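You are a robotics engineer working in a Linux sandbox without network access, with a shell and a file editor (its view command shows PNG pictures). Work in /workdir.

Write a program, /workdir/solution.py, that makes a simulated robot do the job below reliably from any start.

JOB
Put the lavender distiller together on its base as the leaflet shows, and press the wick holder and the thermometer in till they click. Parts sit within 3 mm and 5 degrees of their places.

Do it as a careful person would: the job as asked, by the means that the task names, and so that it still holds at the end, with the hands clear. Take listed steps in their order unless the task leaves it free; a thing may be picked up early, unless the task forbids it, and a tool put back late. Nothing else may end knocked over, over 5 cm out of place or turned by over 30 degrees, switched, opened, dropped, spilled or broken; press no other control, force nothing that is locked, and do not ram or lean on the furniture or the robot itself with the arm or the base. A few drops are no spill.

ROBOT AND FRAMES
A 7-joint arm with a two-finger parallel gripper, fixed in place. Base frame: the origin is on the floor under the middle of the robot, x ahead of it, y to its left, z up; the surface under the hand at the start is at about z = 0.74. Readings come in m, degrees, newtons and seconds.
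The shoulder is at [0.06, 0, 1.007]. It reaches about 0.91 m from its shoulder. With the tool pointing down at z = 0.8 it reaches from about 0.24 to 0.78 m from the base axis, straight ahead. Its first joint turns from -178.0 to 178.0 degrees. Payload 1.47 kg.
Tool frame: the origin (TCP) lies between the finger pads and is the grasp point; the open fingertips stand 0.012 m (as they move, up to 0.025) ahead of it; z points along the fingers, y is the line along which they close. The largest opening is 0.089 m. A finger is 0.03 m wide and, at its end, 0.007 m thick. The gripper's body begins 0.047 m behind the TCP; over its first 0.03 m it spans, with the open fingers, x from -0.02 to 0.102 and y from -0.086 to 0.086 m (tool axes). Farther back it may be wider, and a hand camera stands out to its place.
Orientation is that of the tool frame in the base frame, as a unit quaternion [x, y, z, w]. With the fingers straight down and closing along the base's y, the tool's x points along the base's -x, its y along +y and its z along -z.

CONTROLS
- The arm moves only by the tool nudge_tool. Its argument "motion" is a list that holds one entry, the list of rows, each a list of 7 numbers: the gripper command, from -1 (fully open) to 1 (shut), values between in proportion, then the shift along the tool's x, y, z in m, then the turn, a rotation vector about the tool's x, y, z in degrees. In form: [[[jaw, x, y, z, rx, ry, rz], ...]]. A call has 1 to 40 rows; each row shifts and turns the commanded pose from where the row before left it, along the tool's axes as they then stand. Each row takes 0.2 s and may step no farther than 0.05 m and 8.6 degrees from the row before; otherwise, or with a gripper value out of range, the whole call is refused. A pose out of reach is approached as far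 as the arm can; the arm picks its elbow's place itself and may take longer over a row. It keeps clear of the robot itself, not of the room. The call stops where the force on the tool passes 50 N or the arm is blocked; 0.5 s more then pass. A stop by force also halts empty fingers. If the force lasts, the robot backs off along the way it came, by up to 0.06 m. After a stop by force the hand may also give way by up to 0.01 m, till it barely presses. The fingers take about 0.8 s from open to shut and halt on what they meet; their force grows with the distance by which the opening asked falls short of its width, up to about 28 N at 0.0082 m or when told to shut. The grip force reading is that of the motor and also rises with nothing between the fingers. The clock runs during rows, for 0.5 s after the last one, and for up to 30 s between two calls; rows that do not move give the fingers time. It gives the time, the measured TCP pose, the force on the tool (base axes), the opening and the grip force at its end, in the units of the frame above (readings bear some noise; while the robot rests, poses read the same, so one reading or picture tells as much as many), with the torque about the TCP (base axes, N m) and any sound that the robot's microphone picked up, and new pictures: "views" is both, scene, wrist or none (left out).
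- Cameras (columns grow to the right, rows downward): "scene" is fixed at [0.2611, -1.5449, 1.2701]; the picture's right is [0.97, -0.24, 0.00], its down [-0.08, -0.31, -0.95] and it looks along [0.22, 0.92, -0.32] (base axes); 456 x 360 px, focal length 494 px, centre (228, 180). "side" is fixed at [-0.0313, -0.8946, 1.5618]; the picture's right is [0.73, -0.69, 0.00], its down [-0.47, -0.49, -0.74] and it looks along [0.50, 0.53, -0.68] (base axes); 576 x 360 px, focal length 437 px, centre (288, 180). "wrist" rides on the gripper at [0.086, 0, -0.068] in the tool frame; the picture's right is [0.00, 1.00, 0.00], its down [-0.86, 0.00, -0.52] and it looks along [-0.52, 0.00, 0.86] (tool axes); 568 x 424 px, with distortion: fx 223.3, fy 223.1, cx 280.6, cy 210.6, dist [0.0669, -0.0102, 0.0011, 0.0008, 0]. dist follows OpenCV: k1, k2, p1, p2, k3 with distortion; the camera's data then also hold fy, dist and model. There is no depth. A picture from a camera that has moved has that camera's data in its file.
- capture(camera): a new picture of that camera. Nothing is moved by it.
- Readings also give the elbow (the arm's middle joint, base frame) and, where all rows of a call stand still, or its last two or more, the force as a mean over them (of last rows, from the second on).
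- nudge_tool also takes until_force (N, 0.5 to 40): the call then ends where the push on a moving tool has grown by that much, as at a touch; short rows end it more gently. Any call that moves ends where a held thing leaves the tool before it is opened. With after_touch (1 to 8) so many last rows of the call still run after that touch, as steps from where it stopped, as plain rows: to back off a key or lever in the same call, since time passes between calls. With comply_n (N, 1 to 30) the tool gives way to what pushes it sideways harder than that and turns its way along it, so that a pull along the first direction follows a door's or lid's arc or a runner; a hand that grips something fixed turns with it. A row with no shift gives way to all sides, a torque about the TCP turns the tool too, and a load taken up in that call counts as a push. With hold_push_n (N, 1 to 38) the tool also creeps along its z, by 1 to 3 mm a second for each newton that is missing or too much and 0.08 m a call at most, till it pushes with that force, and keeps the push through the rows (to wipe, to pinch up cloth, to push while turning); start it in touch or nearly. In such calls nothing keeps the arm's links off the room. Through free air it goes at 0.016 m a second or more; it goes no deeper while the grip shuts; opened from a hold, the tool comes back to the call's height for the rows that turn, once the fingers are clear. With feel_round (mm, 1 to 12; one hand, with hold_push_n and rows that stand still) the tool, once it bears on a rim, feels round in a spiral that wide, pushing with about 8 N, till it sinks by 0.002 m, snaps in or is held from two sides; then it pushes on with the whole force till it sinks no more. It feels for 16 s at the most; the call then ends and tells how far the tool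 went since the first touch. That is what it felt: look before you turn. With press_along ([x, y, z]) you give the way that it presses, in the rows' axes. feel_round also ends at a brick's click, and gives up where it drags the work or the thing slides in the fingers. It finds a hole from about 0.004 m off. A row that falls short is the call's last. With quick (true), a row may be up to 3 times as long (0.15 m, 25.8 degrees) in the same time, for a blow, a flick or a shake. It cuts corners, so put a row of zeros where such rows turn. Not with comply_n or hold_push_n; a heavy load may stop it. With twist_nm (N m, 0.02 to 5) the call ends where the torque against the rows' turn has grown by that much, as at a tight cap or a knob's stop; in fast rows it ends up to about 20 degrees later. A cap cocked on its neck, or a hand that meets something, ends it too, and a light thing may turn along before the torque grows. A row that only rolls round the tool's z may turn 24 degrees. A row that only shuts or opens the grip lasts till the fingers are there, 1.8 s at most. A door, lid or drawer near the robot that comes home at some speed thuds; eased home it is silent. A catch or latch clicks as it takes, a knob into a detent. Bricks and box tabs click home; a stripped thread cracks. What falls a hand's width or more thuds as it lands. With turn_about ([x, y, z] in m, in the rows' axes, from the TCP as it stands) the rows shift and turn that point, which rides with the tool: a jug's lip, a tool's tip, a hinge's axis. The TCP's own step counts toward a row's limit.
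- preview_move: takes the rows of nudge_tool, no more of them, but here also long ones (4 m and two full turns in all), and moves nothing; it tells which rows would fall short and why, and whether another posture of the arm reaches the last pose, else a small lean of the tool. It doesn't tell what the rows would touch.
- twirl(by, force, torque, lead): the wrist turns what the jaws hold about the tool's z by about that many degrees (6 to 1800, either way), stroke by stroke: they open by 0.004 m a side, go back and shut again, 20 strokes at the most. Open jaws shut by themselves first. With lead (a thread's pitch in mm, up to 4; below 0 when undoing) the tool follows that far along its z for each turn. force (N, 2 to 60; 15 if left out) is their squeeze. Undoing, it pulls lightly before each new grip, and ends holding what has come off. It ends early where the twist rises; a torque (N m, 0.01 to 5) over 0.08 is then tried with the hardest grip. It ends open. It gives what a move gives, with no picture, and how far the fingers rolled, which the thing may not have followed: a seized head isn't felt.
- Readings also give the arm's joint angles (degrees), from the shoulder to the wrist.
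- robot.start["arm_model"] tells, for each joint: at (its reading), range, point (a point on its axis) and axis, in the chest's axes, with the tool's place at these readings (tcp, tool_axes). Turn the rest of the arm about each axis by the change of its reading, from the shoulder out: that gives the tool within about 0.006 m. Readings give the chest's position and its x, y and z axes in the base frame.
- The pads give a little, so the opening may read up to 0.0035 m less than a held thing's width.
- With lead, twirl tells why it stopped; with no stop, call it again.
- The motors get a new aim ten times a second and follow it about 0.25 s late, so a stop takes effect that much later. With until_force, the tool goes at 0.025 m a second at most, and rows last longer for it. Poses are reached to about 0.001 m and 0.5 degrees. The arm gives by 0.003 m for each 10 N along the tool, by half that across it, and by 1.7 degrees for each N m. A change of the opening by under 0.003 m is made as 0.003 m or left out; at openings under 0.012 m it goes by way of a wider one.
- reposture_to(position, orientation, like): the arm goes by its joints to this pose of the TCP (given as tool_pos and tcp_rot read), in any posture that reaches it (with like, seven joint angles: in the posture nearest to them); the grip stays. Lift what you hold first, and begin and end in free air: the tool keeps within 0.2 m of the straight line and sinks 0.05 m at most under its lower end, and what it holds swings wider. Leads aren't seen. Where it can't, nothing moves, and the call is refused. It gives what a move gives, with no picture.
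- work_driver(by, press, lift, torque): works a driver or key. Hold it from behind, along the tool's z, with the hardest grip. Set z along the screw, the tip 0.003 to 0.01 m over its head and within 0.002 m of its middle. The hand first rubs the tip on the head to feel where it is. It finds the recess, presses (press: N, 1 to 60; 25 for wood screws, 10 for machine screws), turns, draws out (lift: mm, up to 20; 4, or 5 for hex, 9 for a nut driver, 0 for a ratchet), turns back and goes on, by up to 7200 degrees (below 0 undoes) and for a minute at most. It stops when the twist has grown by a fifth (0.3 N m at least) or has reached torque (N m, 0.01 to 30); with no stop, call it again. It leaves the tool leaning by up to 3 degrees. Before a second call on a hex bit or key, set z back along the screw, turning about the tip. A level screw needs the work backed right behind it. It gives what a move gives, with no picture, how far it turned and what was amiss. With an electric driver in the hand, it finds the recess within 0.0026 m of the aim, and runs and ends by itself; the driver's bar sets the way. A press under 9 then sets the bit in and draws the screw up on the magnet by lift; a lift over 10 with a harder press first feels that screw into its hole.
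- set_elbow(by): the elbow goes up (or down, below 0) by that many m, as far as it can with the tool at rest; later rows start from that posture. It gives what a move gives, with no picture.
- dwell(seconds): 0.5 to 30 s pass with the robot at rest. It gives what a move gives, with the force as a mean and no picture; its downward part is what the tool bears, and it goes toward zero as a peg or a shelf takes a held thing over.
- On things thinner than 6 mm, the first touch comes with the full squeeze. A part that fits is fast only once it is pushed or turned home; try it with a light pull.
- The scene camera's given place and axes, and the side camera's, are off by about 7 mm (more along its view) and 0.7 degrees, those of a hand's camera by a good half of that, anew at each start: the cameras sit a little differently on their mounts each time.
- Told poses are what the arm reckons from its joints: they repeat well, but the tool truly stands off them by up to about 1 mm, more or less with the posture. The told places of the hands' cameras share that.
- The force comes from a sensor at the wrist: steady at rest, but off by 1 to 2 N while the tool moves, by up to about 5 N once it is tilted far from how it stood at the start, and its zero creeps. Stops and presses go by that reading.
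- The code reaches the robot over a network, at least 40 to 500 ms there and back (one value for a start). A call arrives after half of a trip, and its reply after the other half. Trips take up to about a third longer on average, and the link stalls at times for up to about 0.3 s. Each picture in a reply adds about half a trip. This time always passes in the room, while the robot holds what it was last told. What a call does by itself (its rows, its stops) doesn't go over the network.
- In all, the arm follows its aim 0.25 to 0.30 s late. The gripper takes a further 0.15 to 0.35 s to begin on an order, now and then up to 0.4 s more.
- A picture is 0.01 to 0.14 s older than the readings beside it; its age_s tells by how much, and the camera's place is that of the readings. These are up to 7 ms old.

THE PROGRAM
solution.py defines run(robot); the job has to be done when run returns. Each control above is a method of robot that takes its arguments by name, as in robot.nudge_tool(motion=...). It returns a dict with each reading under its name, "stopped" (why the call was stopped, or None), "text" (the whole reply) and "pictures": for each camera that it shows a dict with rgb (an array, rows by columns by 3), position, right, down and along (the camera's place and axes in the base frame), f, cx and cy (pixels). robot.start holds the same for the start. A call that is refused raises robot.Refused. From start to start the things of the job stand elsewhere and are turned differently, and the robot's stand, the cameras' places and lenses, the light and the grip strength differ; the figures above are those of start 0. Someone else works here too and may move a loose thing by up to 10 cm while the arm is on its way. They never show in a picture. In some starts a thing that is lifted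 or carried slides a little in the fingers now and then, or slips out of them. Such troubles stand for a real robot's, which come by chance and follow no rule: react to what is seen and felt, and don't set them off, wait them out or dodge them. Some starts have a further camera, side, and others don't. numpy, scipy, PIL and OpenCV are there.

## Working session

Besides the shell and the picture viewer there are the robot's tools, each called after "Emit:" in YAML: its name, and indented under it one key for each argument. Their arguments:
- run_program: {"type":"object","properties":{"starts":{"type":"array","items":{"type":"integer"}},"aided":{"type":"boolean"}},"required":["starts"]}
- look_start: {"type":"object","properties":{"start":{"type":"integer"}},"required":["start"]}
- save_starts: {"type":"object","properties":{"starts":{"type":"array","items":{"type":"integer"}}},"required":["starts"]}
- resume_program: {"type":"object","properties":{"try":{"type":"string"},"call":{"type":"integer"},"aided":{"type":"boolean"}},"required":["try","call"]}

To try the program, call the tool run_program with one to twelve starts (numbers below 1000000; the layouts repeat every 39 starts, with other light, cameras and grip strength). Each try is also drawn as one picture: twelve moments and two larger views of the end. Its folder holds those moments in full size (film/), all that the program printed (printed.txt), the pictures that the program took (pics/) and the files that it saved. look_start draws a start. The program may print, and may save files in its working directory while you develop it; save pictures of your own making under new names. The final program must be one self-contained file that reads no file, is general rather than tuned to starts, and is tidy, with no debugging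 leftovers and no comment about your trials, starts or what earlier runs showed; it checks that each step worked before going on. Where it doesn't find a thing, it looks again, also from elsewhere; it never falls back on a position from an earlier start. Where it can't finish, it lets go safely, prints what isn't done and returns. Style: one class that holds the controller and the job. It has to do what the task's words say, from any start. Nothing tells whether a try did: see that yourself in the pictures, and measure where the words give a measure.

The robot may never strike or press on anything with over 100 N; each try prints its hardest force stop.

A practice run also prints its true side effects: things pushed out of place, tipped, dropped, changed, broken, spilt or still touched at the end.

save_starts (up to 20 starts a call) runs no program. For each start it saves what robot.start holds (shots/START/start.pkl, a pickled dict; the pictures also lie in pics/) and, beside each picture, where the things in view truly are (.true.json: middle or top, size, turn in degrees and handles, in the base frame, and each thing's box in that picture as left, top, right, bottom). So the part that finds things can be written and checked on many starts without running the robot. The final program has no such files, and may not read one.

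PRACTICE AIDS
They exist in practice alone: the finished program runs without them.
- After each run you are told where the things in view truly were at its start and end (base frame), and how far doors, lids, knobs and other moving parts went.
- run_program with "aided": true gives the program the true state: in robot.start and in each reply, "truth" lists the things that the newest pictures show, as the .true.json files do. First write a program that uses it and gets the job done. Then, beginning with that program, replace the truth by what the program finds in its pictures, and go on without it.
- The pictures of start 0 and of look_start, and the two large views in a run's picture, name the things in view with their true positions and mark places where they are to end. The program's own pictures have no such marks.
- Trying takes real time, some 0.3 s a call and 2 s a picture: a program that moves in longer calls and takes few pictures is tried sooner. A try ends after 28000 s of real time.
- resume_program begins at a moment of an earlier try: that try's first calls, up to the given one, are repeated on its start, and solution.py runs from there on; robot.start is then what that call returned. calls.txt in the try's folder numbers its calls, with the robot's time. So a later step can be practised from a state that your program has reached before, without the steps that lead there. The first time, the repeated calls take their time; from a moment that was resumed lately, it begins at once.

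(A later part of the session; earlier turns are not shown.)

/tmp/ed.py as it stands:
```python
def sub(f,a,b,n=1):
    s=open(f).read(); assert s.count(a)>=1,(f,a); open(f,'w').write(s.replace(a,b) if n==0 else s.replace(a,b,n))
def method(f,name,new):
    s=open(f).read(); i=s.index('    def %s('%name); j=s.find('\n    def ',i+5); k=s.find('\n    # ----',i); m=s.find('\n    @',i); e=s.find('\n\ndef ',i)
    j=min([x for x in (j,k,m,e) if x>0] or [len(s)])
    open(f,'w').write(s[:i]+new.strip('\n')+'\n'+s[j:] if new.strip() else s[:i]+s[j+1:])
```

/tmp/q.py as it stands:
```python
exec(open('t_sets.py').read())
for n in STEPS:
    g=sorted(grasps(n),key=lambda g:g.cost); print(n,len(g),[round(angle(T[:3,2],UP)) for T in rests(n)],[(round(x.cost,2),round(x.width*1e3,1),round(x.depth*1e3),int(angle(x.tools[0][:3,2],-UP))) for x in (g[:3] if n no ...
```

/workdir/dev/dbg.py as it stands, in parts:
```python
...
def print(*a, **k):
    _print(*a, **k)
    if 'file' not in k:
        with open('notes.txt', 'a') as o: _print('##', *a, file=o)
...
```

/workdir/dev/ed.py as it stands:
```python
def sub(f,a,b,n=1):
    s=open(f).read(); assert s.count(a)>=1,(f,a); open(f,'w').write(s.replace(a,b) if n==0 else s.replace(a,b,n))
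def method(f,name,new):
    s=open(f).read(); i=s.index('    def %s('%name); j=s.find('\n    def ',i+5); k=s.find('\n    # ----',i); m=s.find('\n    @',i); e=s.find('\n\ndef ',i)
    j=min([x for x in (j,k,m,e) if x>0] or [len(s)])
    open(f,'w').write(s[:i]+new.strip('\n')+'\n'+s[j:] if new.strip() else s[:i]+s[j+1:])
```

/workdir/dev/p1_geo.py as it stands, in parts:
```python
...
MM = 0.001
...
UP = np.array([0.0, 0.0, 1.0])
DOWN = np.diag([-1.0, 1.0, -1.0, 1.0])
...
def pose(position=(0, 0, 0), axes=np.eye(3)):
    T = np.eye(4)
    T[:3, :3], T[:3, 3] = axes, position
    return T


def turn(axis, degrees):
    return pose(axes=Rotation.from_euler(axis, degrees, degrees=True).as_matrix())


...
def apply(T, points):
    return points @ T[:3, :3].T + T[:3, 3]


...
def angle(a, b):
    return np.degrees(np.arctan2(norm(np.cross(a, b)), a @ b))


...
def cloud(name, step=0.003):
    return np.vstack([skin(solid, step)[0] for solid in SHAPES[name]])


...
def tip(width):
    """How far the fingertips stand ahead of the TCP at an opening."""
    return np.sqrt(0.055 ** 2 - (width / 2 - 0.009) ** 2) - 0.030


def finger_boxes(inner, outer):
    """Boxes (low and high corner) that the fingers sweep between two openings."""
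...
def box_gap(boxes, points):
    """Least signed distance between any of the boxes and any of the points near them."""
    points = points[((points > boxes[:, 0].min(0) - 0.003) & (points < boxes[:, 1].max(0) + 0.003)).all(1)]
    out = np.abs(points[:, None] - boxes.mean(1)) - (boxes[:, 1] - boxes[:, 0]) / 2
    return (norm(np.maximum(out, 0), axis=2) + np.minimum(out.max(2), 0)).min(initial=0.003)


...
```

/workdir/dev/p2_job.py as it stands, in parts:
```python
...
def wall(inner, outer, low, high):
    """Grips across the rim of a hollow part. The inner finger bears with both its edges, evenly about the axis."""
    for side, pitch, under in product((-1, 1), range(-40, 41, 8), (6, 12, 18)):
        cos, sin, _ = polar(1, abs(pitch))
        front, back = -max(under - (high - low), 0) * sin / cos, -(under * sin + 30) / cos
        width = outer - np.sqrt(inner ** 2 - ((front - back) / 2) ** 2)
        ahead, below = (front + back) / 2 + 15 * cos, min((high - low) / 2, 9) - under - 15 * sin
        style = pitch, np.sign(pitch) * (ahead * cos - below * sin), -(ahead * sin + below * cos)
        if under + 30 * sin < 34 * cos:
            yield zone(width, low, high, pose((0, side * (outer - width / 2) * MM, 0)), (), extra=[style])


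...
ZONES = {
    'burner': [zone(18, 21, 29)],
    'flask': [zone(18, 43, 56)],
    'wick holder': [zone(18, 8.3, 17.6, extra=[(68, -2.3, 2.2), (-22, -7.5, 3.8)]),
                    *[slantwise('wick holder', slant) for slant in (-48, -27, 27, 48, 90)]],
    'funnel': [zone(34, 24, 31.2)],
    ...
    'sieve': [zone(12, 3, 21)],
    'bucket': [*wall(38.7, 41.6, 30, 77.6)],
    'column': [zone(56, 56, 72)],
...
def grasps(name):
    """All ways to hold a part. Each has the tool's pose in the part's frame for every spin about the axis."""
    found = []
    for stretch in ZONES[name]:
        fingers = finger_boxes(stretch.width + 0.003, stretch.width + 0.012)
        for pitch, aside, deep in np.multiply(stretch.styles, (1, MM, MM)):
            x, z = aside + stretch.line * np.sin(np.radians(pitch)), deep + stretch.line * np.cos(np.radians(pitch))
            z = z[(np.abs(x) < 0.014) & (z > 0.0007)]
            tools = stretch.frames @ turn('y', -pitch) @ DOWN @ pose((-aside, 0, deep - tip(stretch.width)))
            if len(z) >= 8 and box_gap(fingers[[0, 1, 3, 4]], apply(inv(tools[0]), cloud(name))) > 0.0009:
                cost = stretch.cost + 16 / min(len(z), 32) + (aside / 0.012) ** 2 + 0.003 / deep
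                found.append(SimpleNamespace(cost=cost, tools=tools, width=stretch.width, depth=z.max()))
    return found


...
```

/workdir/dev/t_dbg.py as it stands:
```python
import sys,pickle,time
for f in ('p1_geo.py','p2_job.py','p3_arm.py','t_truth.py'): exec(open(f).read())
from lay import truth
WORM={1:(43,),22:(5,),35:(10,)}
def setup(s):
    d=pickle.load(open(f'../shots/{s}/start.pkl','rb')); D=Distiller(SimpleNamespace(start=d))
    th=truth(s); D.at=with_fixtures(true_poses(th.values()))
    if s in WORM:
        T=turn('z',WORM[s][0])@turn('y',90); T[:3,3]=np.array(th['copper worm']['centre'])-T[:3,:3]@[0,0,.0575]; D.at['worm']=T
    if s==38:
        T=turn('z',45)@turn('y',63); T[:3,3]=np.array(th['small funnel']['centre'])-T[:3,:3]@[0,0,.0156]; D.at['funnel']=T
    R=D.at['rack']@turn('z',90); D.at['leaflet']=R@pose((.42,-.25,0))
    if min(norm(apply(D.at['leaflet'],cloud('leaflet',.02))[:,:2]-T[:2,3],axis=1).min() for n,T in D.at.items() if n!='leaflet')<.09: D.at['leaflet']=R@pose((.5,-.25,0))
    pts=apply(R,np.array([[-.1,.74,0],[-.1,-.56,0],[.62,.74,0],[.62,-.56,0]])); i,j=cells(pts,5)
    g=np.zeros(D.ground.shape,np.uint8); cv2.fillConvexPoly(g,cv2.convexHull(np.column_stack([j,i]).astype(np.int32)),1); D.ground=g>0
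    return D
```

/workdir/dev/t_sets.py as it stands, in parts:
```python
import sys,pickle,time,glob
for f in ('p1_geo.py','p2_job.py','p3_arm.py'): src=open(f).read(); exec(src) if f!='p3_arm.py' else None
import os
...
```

```bash
cd /workdir/dev && export OMP_NUM_THREADS=1; cp /tmp/q.py t_q.py; python3 t_q.py; (python3 t_plan.py 22 19 12 & python3 t_plan.py 38 7 26; wait)
```

```text
burner 55 [0, 90, 134, 180] [(np.float64(1.89), 18.0, 7, 8), (np.float64(1.89), 18.0, 8, 0), (np.float64(2.0), 18.0, 7, 8)]
flask 300 [0, 90, 109, 180] [(np.float64(0.95), 18.0, 15, 0), (np.float64(1.06), 18.0, 15, 0), (np.float64(1.06), 18.0, 15, 0)]
wick holder 1634 [0, 63, 90, 138, 180] [(np.float64(1.01), 18.0, 18, 89), (np.float64(1.01), 18.0, 19, 72), (np.float64(1.01), 18.0, 20, 64)]
funnel 882 [0, 62, 180] [(np.float64(1.23), 34.0, 18, 89), (np.float64(1.23), 34.0, 19, 72), (np.float64(1.23), 34.0, 19, 64)]
pot 244 [0, 40, 58, 101, 127, 180] [(np.float64(0.87), 55.2, 16, 0), (np.float64(0.98), 55.2, 16, 0), (np.float64(0.98), 55.2, 16, 0)]
stand 46 [0, 77, 180] [(np.float64(0.94), np.float64(17.9), 25, 24), (np.float64(0.97), np.float64(16.9), 22, 15), (np.float64(0.97), np.float64(19.3), 21, 31), (np.float64(1.0), np.float64(16.3), 20, 8), (np.float64(1.01), np.float64(17.9), 18, 24), (np.float64(1.03), np.float64(15.9), 18, 0), (np.float64(1.06), np.float64(16.9), 16, 15), (np.float64(1.13), np.float64(16.3), 14, 8), (np.float64(1.17), np.float64(17.3), 12, 24), (np.float64(1.39), np.float64(16.6), 10, 15), (np.float64(2.09), np.float64(16.1), 8, 8), (np.float64(4.6), np.float64(15.9), 6, 0)]
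sieve 189 [0, 135, 180] [(np.float64(1.01), 12.0, 18, 89), (np.float64(1.01), 12.0, 18, 89), (np.float64(1.07), 12.0, 14, 8)]
bucket 2 [0, 90, 180] [(np.float64(0.45), np.float64(5.9), 6, 0)]
column 882 [0, 90, 180] [(np.float64(0.67), 56.0, 18, 89), (np.float64(0.67), 56.0, 20, 72), (np.float64(0.67), 56.0, 21, 64)]
worm 1050 [0, 90, 180] [(np.float64(0.67), 20.6, 18, 89), (np.float64(0.67), 20.6, 20, 72), (np.float64(0.67), 20.6, 22, 64)]
basket 167 [0, 82, 136, 180] [(np.float64(1.02), 12.0, 18, 89), (np.float64(1.02), 12.0, 18, 89), (np.float64(1.09), 12.0, 14, 8)]
lid 70 [0, 90, 180] [(np.float64(1.59), 32.0, 10, 0), (np.float64(1.62), 32.0, 18, 89), (np.float64(1.62), 32.0, 18, 89)]
helmet 234 [0, 61, 104, 130, 180] [(np.float64(1.02), 20.8, 18, 89), (np.float64(1.02), 20.8, 18, 89), (np.float64(1.07), 20.8, 14, 15)]
swan neck 1275 [0, 88, 88] [(np.float64(0.67), 9.6, 29, 80), (np.float64(0.67), 9.6, 28, 72), (np.float64(0.67), 9.6, 27, 64)]
thermometer 882 [0, 90, 180] [(np.float64(0.67), 12.4, 18, 89), (np.float64(0.67), 12.4, 21, 72), (np.float64(0.67), 12.4, 22, 64)]
38 9s wick *:0/0 wick *:65/23 funne:1/64 helme:24/24
22 10s worm*:0/0 wick *:0/0 wick *:65/24 worm:41/48
19 11s wick *:0/0 wick *:65/23 stand:24/23 FAIL bucket worm:24/24 lid:24/24 therm:24/24
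7 17s flask:24/24 wick *:0/0 wick *:65/24 funne:24/24 FAIL stand FAIL bucket worm:31/32 lid:32/32 swan :20/20 therm:32/31
12 9s flask:32/31 wick *:65/24 FAIL bucket worm:23/23 lid:23/24 helme:24/24 therm:24/23
26 15s burne:16/16 wick *:0/0 wick *:65/24 wick :15/15 pot:24/24 sieve:24/23 colum:24/23 baske:23/24 helme:23/23 swan :21/21
```

```bash
cd /workdir/dev && export OMP_NUM_THREADS=1; python3 - <<'E'
exec(open('ed.py').read())
sub('p2_job.py',"wall(38.7, 41.6, 30, 77.6)","wall(39, 41.9, 30, 77.6)")
sub('p2_job.py',"+ 0.003 / deep","+ 0.005 / z.max()")
sub('p2_job.py',"(6, 12, 18)):","(6, 12, 18)):")
E
cat > t_q.py <<'E'
exec(open('t_sets.py').read())
for n in ('stand','bucket'):
    print(n,[(float(round(x.cost,2)),float(round(x.width*1e3,1)),round(x.depth*1e3),round(angle(x.tools[0][:3,2],-UP))) for x in grasps(n)[:len(grasps(n))//4+2]])
E
python3 t_q.py; python3 t_plan.py 7 | cut -c1-170
```

```text
stand [(1.03, 19.3, 21, 32), (1.21, 17.3, 12, 24), (1.07, 17.9, 18, 24), (1.0, 17.9, 25, 24), (1.35, 16.6, 10, 16), (1.11, 16.9, 16, 16), (1.03, 16.9, 22, 16), (1.8, 16.1, 8, 8), (1.17, 16.3, 14, 8), (1.05, 16.3, 20, 8), (2.51, 15.9, 6, 0), (1.23, 15.9, 12, 0), (1.09, 15.9, 18, 0)]
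bucket [(0.7, 8.7, 25, 24), (0.73, 7.4, 22, 16), (1.7, 6.1, 8, 8), (0.95, 6.3, 14, 8), (0.75, 6.5, 20, 8), (2.3, 5.9, 6, 0), (1.12, 5.9, 12, 0), (0.78, 5.9, 18, 0)]
burner True cost 1.8 lean 0 0 [ 75.  -1.   0. 127.   0.  54.   0.] [47. 40.  0. 69.  0. 71. -8.] way 1 0.5 0.3s
flask True cost 1.4 lean 24 24 [14. 38.  0. 78. -5. 41. 11.] [46. 54.  0. 50. -3. 52.  8.] way 0 1.2 1.0s
wick holder False cost 2.1 lean 0 0 [ 39.  19.   0. 104.   0.  57.  21.] [ 81.  13.   0. 112.   0.  55. -87.] way 1 0.2 1.3s
wick holder False cost 2.3 lean 65 24 [106.  37.   0.  93. -54.  94. 138.] [37. 31.  0. 85. 14. 84. 33.] way 3 0.9 0.6s
wick holder True cost 1.6 lean 0 0 [ 45.  13.   0. 111.   0.  56.  -0.] [47. 40.  0. 70.  0. 70. -8.] way 0 0.6 0.3s
funnel True cost 1.7 lean 24 24 [ 57.  -3.   0. 140.  -3.  20.   5.] [46. 56.  0. 51. -3. 50.  8.] way 1 1.2 2.3s
pot True cost 0.8 lean 0 0 [ 68.  14.   0. 101.   0.  65.  -4.] [47. 39.  0. 62.  0. 78.  7.] way 0 0.1 0.5s
sieve True cost 1.2 lean 15 15 [ 38. -24.   0. 157.   2.  31.  -6.] [48. 25.  0. 93. -3. 46.  9.] way 1 0.8 0.8s
column True cost 0.7 lean 0 0 [81. 30.  0. 80.  0. 69.  7.] [47. 40.  0. 59.  0. 82.  7.] way 0 0.1 0.5s
worm True cost 0.9 lean 31 32 [  4. -22.   0. 142.  38.  53. -89.] [47. 46.  0. 50. -4. 52.  8.] way 2 1.7 4.0s
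basket True cost 1.0 lean 7 8 [ 58. -16.   0. 141.   1.  47.  -6.] [47. 30.  0. 68.  1. 74. -9.] way 2 0.7 0.3s
lid True cost 2.3 lean 32 32 [  2.  33.   0.  94.   7.  21. -11.] [46. 48.  0. 53. -5. 47.  9.] way 2 2.1 0.6s
helmet True cost 0.9 lean 7 8 [68. 43.  0. 60. -0. 69.  2.] [47. 31.  0. 63. -1. 79.  8.] way 1 0.1 0.4s
swan neck True cost 0.8 lean 20 20 [  0.  11.   0. 119.  -8.  30.  60.] [43. 39.  0. 52. 11. 72. 10.] way 1 0.9 4.0s
thermometer True cost 0.7 lean 32 31 [ 27. -13.   0. 153.  11.   7. -13.] [47. 34.  0. 61. -5. 53.  9.] way 2 1.2 2.9s
7 21s flask:24/24 wick *:0/0 wick *:65/24 funne:24/24 FAIL stand FAIL bucket worm:31/32 lid:32/32 swan :20/20 therm:32/31
```

```bash
cd /workdir/dev && export OMP_NUM_THREADS=1; cat > t_q.py <<'E'
exec(open('t_sets.py').read())
np.set_printoptions(precision=1,suppress=True)
for n in ('stand','bucket'):
    for z in ZONES[n][:14]:
        pitch,aside,deep=np.multiply(z.styles[0],(1,MM,MM))
        T=z.frames[0]@turn('y',-pitch)@DOWN@pose((-aside,0,deep-tip(z.width)))
        f=finger_boxes(z.width+.003,z.width+.012); P=apply(inv(T),cloud(n,.001))
        c=apply(T,np.array([[-.015,0,tip(z.width)],[.015,0,tip(z.width)]]))*1e3
        print(n,np.array(z.styles[0]),'w %.1f'%(z.width*1e3),[round(float(box_gap(f[[k]],P)*1e3),1) for k in (0,1,3,4)],c[:,[0,2]].ravel())
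E
python3 t_q.py
```

```text
stand [-40.    1.3  15. ] w 20.3 [3.0, 0.0, 1.5, 1.5] [  2.9  75.1 -20.1  94.3]
stand [-32.    1.1  11.2] w 18.5 [3.0, 0.4, 1.5, 1.6] [  7.7  79.  -17.8  94.9]
stand [-32.   -0.   17.6] w 19.3 [1.8, 1.8, 1.5, 1.5] [  3.4  74.1 -22.1  90. ]
stand [-24.    0.8   8.1] w 17.3 [1.6, 1.0, 1.5, 2.5] [ 11.1  83.1 -16.3  95.3]
stand [-24.    0.   14.3] w 17.9 [1.9, 1.9, 1.5, 1.5] [  7.9  77.8 -19.5  90. ]
stand [-24.    0.   20.9] w 17.9 [1.9, 1.9, 1.5, 1.5] [  5.2  71.8 -22.2  84. ]
stand [-16.    0.6   5.5] w 16.6 [1.4, 2.3, 1.5, 3.0] [ 13.4  87.4 -15.4  95.7]
stand [-16.    0.   11.6] w 16.9 [2.0, 2.0, 1.5, 1.6] [ 11.2  81.7 -17.6  90. ]
stand [-16.   -0.   17.8] w 16.9 [2.0, 2.0, 1.5, 1.5] [  9.5  75.7 -19.3  84. ]
stand [-8.   0.3  3.2] w 16.1 [1.8, 3.0, 1.5, 3.0] [ 14.7  91.7 -15.   95.9]
stand [-8.  -0.   9.2] w 16.3 [2.0, 2.2, 1.5, 2.8] [ 13.6  85.8 -16.1  90. ]
stand [-8.   0.  15.2] w 16.3 [2.0, 2.0, 1.5, 1.5] [ 12.7  79.8 -17.   84. ]
stand [0. 0. 1.] w 15.9 [2.1, 3.0, 1.5, 3.0] [ 15.  96. -15.  96.]
stand [0. 0. 7.] w 15.9 [2.1, 3.0, 1.5, 3.0] [ 15.  90. -15.  90.]
bucket [-40.    3.9  11.9] w 9.8 [3.0, -3.0, 1.0, 1.4] [  6.8  47.4 -16.2  66.6]
bucket [-32.    3.2   7.8] w 8.2 [0.7, -1.8, 1.0, 1.9] [ 11.3  52.3 -14.2  68.2]
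bucket [-32.    1.6  13.9] w 9.3 [2.7, -0.6, 1.0, 1.1] [  6.7  48.  -18.7  63.9]
bucket [-24.    2.4   4.5] w 7.2 [-0.1, -1.0, 1.0, 2.7] [ 14.1  57.4 -13.3  69.6]
bucket [-24.    1.2  10.5] w 7.9 [1.9, 0.2, 1.0, 1.8] [ 10.5  52.4 -16.9  64.6]
bucket [-24.    0.   16.5] w 8.7 [1.3, 1.2, 1.0, 1.0] [  7.   47.4 -20.4  59.6]
bucket [-16.    1.7   1.7] w 6.5 [-0.1, 0.9, 1.0, 3.0] [ 15.6  62.4 -13.3  70.7]
bucket [-16.    0.8   7.7] w 7.0 [1.1, 0.6, 1.0, 1.8] [ 13.1  56.9 -15.7  65.1]
bucket [-16.   -0.   13.7] w 7.4 [1.4, 1.3, 1.0, 1.2] [ 10.7  51.3 -18.2  59.6]
bucket [-8.   0.8 -0.8] w 6.1 [0.7, 3.0, 1.0, 3.0] [ 15.8  67.2 -13.9  71.4]
bucket [-8.   0.4  5.2] w 6.3 [1.1, 1.1, 1.0, 2.8] [ 14.5  61.3 -15.2  65.5]
bucket [-8.   0.  11.2] w 6.5 [1.4, 1.4, 1.0, 1.8] [ 13.3  55.4 -16.4  59.6]
bucket [ 0.  0. -3.] w 5.9 [1.4, 3.0, 1.3, 3.0] [ 15.   71.6 -15.   71.6]
bucket [0. 0. 3.] w 5.9 [1.4, 3.0, 1.0, 3.0] [ 15.   65.6 -15.   65.6]
```

```bash
cd /workdir/dev; wc -l p*.py; cat p2_job.py
```

```text
  440 p1_geo.py
  197 p2_job.py
  256 p3_arm.py
  170 p4_see.py
  209 p5_find.py
  299 p6_do.py
 1571 total


# ---------------------------------------------------------------- the job (mm, in the base's frame)

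def step(x, z, rims, *guides, click=None):
    """A part's place, the heights above it at which the part may catch on a rim, and the openings that guide it.

    A guide is another part, a point of that part, and the point of this part that belongs over it.
    """
    return SimpleNamespace(place=pose(np.array([x, 0, z]) * MM), rims=np.multiply(rims, MM), click=click,
                           guides=[(on, np.multiply(at, MM), np.multiply(own, MM)) for on, at, own in guides])


def onto(name, x=0, z=0):
    return name, (x, 0, z), (0, 0, 0)


def snap_fit(pushes, face, gap):
    """The pushes (N) that a part takes while held, and the face and the gap for the fingertips to press it by."""
    return SimpleNamespace(pushes=pushes, face=face * MM, gap=gap * MM)


STEPS = {
    'burner': step(-75, 16, [5], onto('base', x=-75)),
    'flask': step(75, 16, [5], onto('base', x=75)),
    'wick holder': step(-75, 37, [8.5], onto('burner', z=29), click=snap_fit((), 17.6, 10)),
    'funnel': step(75, 60, [11], onto('flask', z=56)),
    'pot': step(-75, 66, [6], onto('base', x=-75)),
    'stand': step(75, 16, [12], onto('base', x=75)),
    'sieve': step(-75, 138.7, [12], onto('pot', z=85)),
    'bucket': step(75, 112, [5], onto('stand', z=102)),
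    'column': step(-75, 142, [9], onto('pot', z=85)),
    'worm': step(75, 99, [18], onto('bucket', z=8)),
    'basket': step(-75, 166, [12, 50], onto('column', z=72)),
    'lid': step(75, 184.3, [5.5, 30], onto('worm', z=115)),
    'helmet': step(-75, 205.2, [9], onto('column', z=72)),
    'swan neck': step(0, 200.2, [14], ('helmet', (0, 0, 70), (-75, 0, 0)), ('worm', (0, 0, 115), (75, 0, 0))),
    'thermometer': step(25.5, 280.5, [10], onto('swan neck', x=25.5, z=90), click=snap_fit((18, 26), 51.5, 0)),
}
FIXTURES = ('leaflet', 'base', 'rack', 'cradle')
SMALL = ('flask', 'funnel', 'sieve', 'wick holder', 'thermometer')
TINY = ('wick holder',)
IN_HOLDER = {'thermometer': 10 * MM, 'swan neck': 6 * MM}
SYMMETRY = {'stand': 3, 'swan neck': 1, 'base': 1, 'rack': 2, 'cradle': 1, 'leaflet': 1}
TOP_HEAVY = ('worm', 'funnel', 'thermometer', 'swan neck')
TAKING, LEAVING = 0.014, 0.006
STRIDES = np.array([40, 40, 45, 45, 60, 60, 100])
FEELING = [polar(r * MM, 360 * k / n + 10 * r) for r, n in ((0, 1), (1.2, 6), (2.4, 9), (3.8, 12)) for k in range(n)]
SPINS = np.array([turn('z', a) for a in range(0, 360, 15)])


@lru_cache(None)
def stances(name):
    """The poses in which a thing may be found around the origin, in groups that differ by a turn of under 180."""
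    ways, groups = [grounded(name, np.eye(4))] if name in FIXTURES else rests(name), []
    for T in (raised(ways[0], IN_HOLDER.get(name, 0)), *ways[1:]):
        span = 360 / SYMMETRY.get(name, 360) if abs(T[2, 2]) > 0.99 else 360
        turns = np.arange(0, span, min(np.degrees(0.008 / extent(name)), 20))
        groups += np.array_split(np.array([turn('z', a) @ T for a in turns]), 1 + (span > 180))
    return groups


def zone(width, low, high, frame=np.eye(4), pitches=(-90, *range(-72, 73, 8), 90), cost=0.0, rolls=False, extra=()):
    """A stretch of a part that the fingers may take: its width, and its ends along the z of its frame.

    A style of holding it is the tool's pitch, and how far aside and how deep the stretch lies between the pads.
    """
    anchor = max((low + high) / 2, high - 9)
    frame = frame @ pose(UP * anchor * MM)
    return SimpleNamespace(width=width * MM, line=(np.arange(low, high, 0.5) - anchor) * MM, cost=cost,
                           styles=[*product(pitches, (0, -4, 4, -7, 7, -10, 10), (2.5, 4, 6, 9, 12, 18)), *extra],
                           frames=frame @ SPINS if rolls else SPINS @ frame)


def wall(inner, outer, low, high):
    """Grips across the rim of a hollow part. The inner finger bears with both its edges, evenly about the axis."""
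    for side, pitch, under in product((-1, 1), range(-40, 41, 8), (6, 12, 18)):
        cos, sin, _ = polar(1, abs(pitch))
        front, back = -max(under - (high - low), 0) * sin / cos, -(under * sin + 30) / cos
        width = outer - np.sqrt(inner ** 2 - ((front - back) / 2) ** 2)
        ahead, below = (front + back) / 2 + 15 * cos, min((high - low) / 2, 9) - under - 15 * sin
        style = pitch, np.sign(pitch) * (ahead * cos - below * sin), -(ahead * sin + below * cos)
        if under + 30 * sin < 34 * cos:
            yield zone(width, low, high, pose((0, side * (outer - width / 2) * MM, 0)), (), extra=[style])


def slantwise(name, slant):
    """A grip right across a lying part, with the fingers closing at a slant to its section."""
    frame = turn('x', slant) @ turn('y', 90)
    points = apply(inv(frame), cloud(name))
    a, b = [points[np.abs(points[:, 1] - end(points[:, 1])) < 0.0002].mean(0) for end in (np.min, np.max)]
    stretch = zone((b - a)[1] / MM, -3, 3, frame @ pose((a + b) / 2 * [1, 1, 0]), range(-24, 25, 12), cost=2)
    stretch.styles = [style for style in stretch.styles if abs(style[1]) < 8]
    return stretch


ZONES = {
    'burner': [zone(18, 21, 29)],
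    'flask': [zone(18, 43, 56)],
    'wick holder': [zone(18, 8.3, 17.6, extra=[(68, -2.3, 2.2), (-22, -7.5, 3.8)]),
                    *[slantwise('wick holder', slant) for slant in (-48, -27, 27, 48, 90)]],
    'funnel': [zone(34, 24, 31.2)],
    'pot': [zone(55.2, 70, 85)],
    'stand': [*wall(35.1, 47.6, 92, 102)],
    'sieve': [zone(12, 3, 21)],
    'bucket': [*wall(39, 41.9, 30, 77.6)],
    'column': [zone(56, 56, 72)],
    'worm': [zone(20.6, 98, 115), zone(54.2, 32, 62, pitches=[-90, -70, 70, 90])],
    'basket': [zone(12, 39, 56)],
    'lid': [zone(32, 9, 21.7)],
    'helmet': [zone(20.8, 53, 69.7)],
    'swan neck': [zone(9.6, -14, 9, pose((-5 * MM, 0, 86.7 * MM)) @ turn('y', -64), range(-144, 145, 8), rolls=True)],
    'thermometer': [zone(12.4, 22, 51.5)],
}


@lru_cache(None)
def grasps(name):
    """All ways to hold a part. Each has the tool's pose in the part's frame for every spin about the axis."""
    found = []
    for stretch in ZONES[name]:
        fingers = finger_boxes(stretch.width + 0.003, stretch.width + 0.012)
        for pitch, aside, deep in np.multiply(stretch.styles, (1, MM, MM)):
            x, z = aside + stretch.line * np.sin(np.radians(pitch)), deep + stretch.line * np.cos(np.radians(pitch))
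            z = z[(np.abs(x) < 0.014) & (z > 0.0007)]
            tools = stretch.frames @ turn('y', -pitch) @ DOWN @ pose((-aside, 0, deep - tip(stretch.width)))
            if len(z) >= 8 and box_gap(fingers[[0, 1, 3, 4]], apply(inv(tools[0]), cloud(name))) > 0.0009:
                cost = stretch.cost + 16 / min(len(z), 32) + (aside / 0.012) ** 2 + 0.005 / z.max()
                found.append(SimpleNamespace(cost=cost, tools=tools, width=stretch.width, depth=z.max()))
    return found


def lean_cost(name, tools, opening):
    """The cost of the tools' lean. The fingers have to close level, except on the swan neck's tube."""
    lean, slope = np.degrees(np.arccos(np.clip(-tools[:, 2, 2], -1, 1))), np.abs(tools[:, 2, 1])
    lowest = tools[:, 2, 3] + tools[:, 2, 2] * tip(opening) - np.abs(tools[:, 2, :2]) @ [0.015, opening / 2 + 0.007]
    fit = (slope < 0.14) | (name == 'swan neck')
    return np.where(fit & (lean < 75) & (lowest > TABLE), (lean / 30) ** 2 + slope ** 2, np.inf)


def gate(name, tool):
    """The pose through which the hand comes to a grip and leaves it: fingers under a tube go in along themselves."""
    return tool @ pose(UP * -0.028 * (name == 'swan neck' and abs(tool[2, 1]) > 0.14))


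# ---------------------------------------------------------------- heights above the floor, seen from above

CELL, CORNER, CELLS = 0.002, np.array([-0.4, -1.15]), np.array([760, 1150])
VOXEL = np.array([0.004, 0.004, 0.008])


def cells(points, size=1):
    index = np.clip(((points[..., :2] - CORNER) / (CELL * size)).astype(int), 0, CELLS // size - 1)
    return index[..., 0], index[..., 1]


def disc(radius):
    return cv2.getStructuringElement(cv2.MORPH_ELLIPSE, (2 * radius + 1,) * 2)


def height_maps(points, lowest=TABLE):
    """The tops of the points, widened by what fingers, hand and arm each have to keep from them."""
    top = np.full(CELLS, lowest, np.float32)
    np.maximum.at(top, cells(points), points[:, 2])
    near = cv2.dilate(top, disc(7))
    return SimpleNamespace(tight=cv2.dilate(top, np.ones((3, 3))), near=near,
                           loose=np.maximum(cv2.dilate(near, disc(6)), TABLE + HEADROOM),
                           arm=cv2.dilate(near, np.ones((41, 41))))


def depth_in(heights, poses, points):
    """For each pose: how far each of the points lies under the heights."""
    world = np.swapaxes(poses[:, :3, :3] @ points.T + poses[:, :3, 3:], 1, 2)
    return heights[cells(world)] - world[..., 2]


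def table_top(pictures):
    """The cells, five times as coarse, that the green table covers within the arm's reach."""
    points = np.stack([*np.meshgrid(*map(np.arange, CELLS // 5), indexing='ij'), np.zeros(CELLS // 5)], -1)
    points, votes = (points + 0.5) * 5 * CELL * [1, 1, 0] + [*CORNER, TABLE], 0
    for picture in pictures:
        lens, vote = make_lens(picture), np.where(greenish(tints(picture['rgb'])), 3, -2)
        vote[[0, -1]] = vote[:, [0, -1]] = 0
        votes = votes + vote[pixel_index(lens, project(lens, apply(inv(camera_pose(picture)), points)))]
    green = cv2.morphologyEx(np.uint8((votes > 0) & (norm(points[..., :2], axis=2) < 1.2)), cv2.MORPH_OPEN, disc(1))
    patches, top = cv2.findContours(green, cv2.RETR_EXTERNAL, cv2.CHAIN_APPROX_SIMPLE)[0], np.zeros_like(green)
    if patches:
        cv2.fillConvexPoly(top, cv2.convexHull(max(patches, key=cv2.contourArea)), 1)
    return top > 0


class Trouble(Exception):
    """A step did not work out, and may be tried again."""


class Lost(Exception):
    """The job cannot go on."""
```

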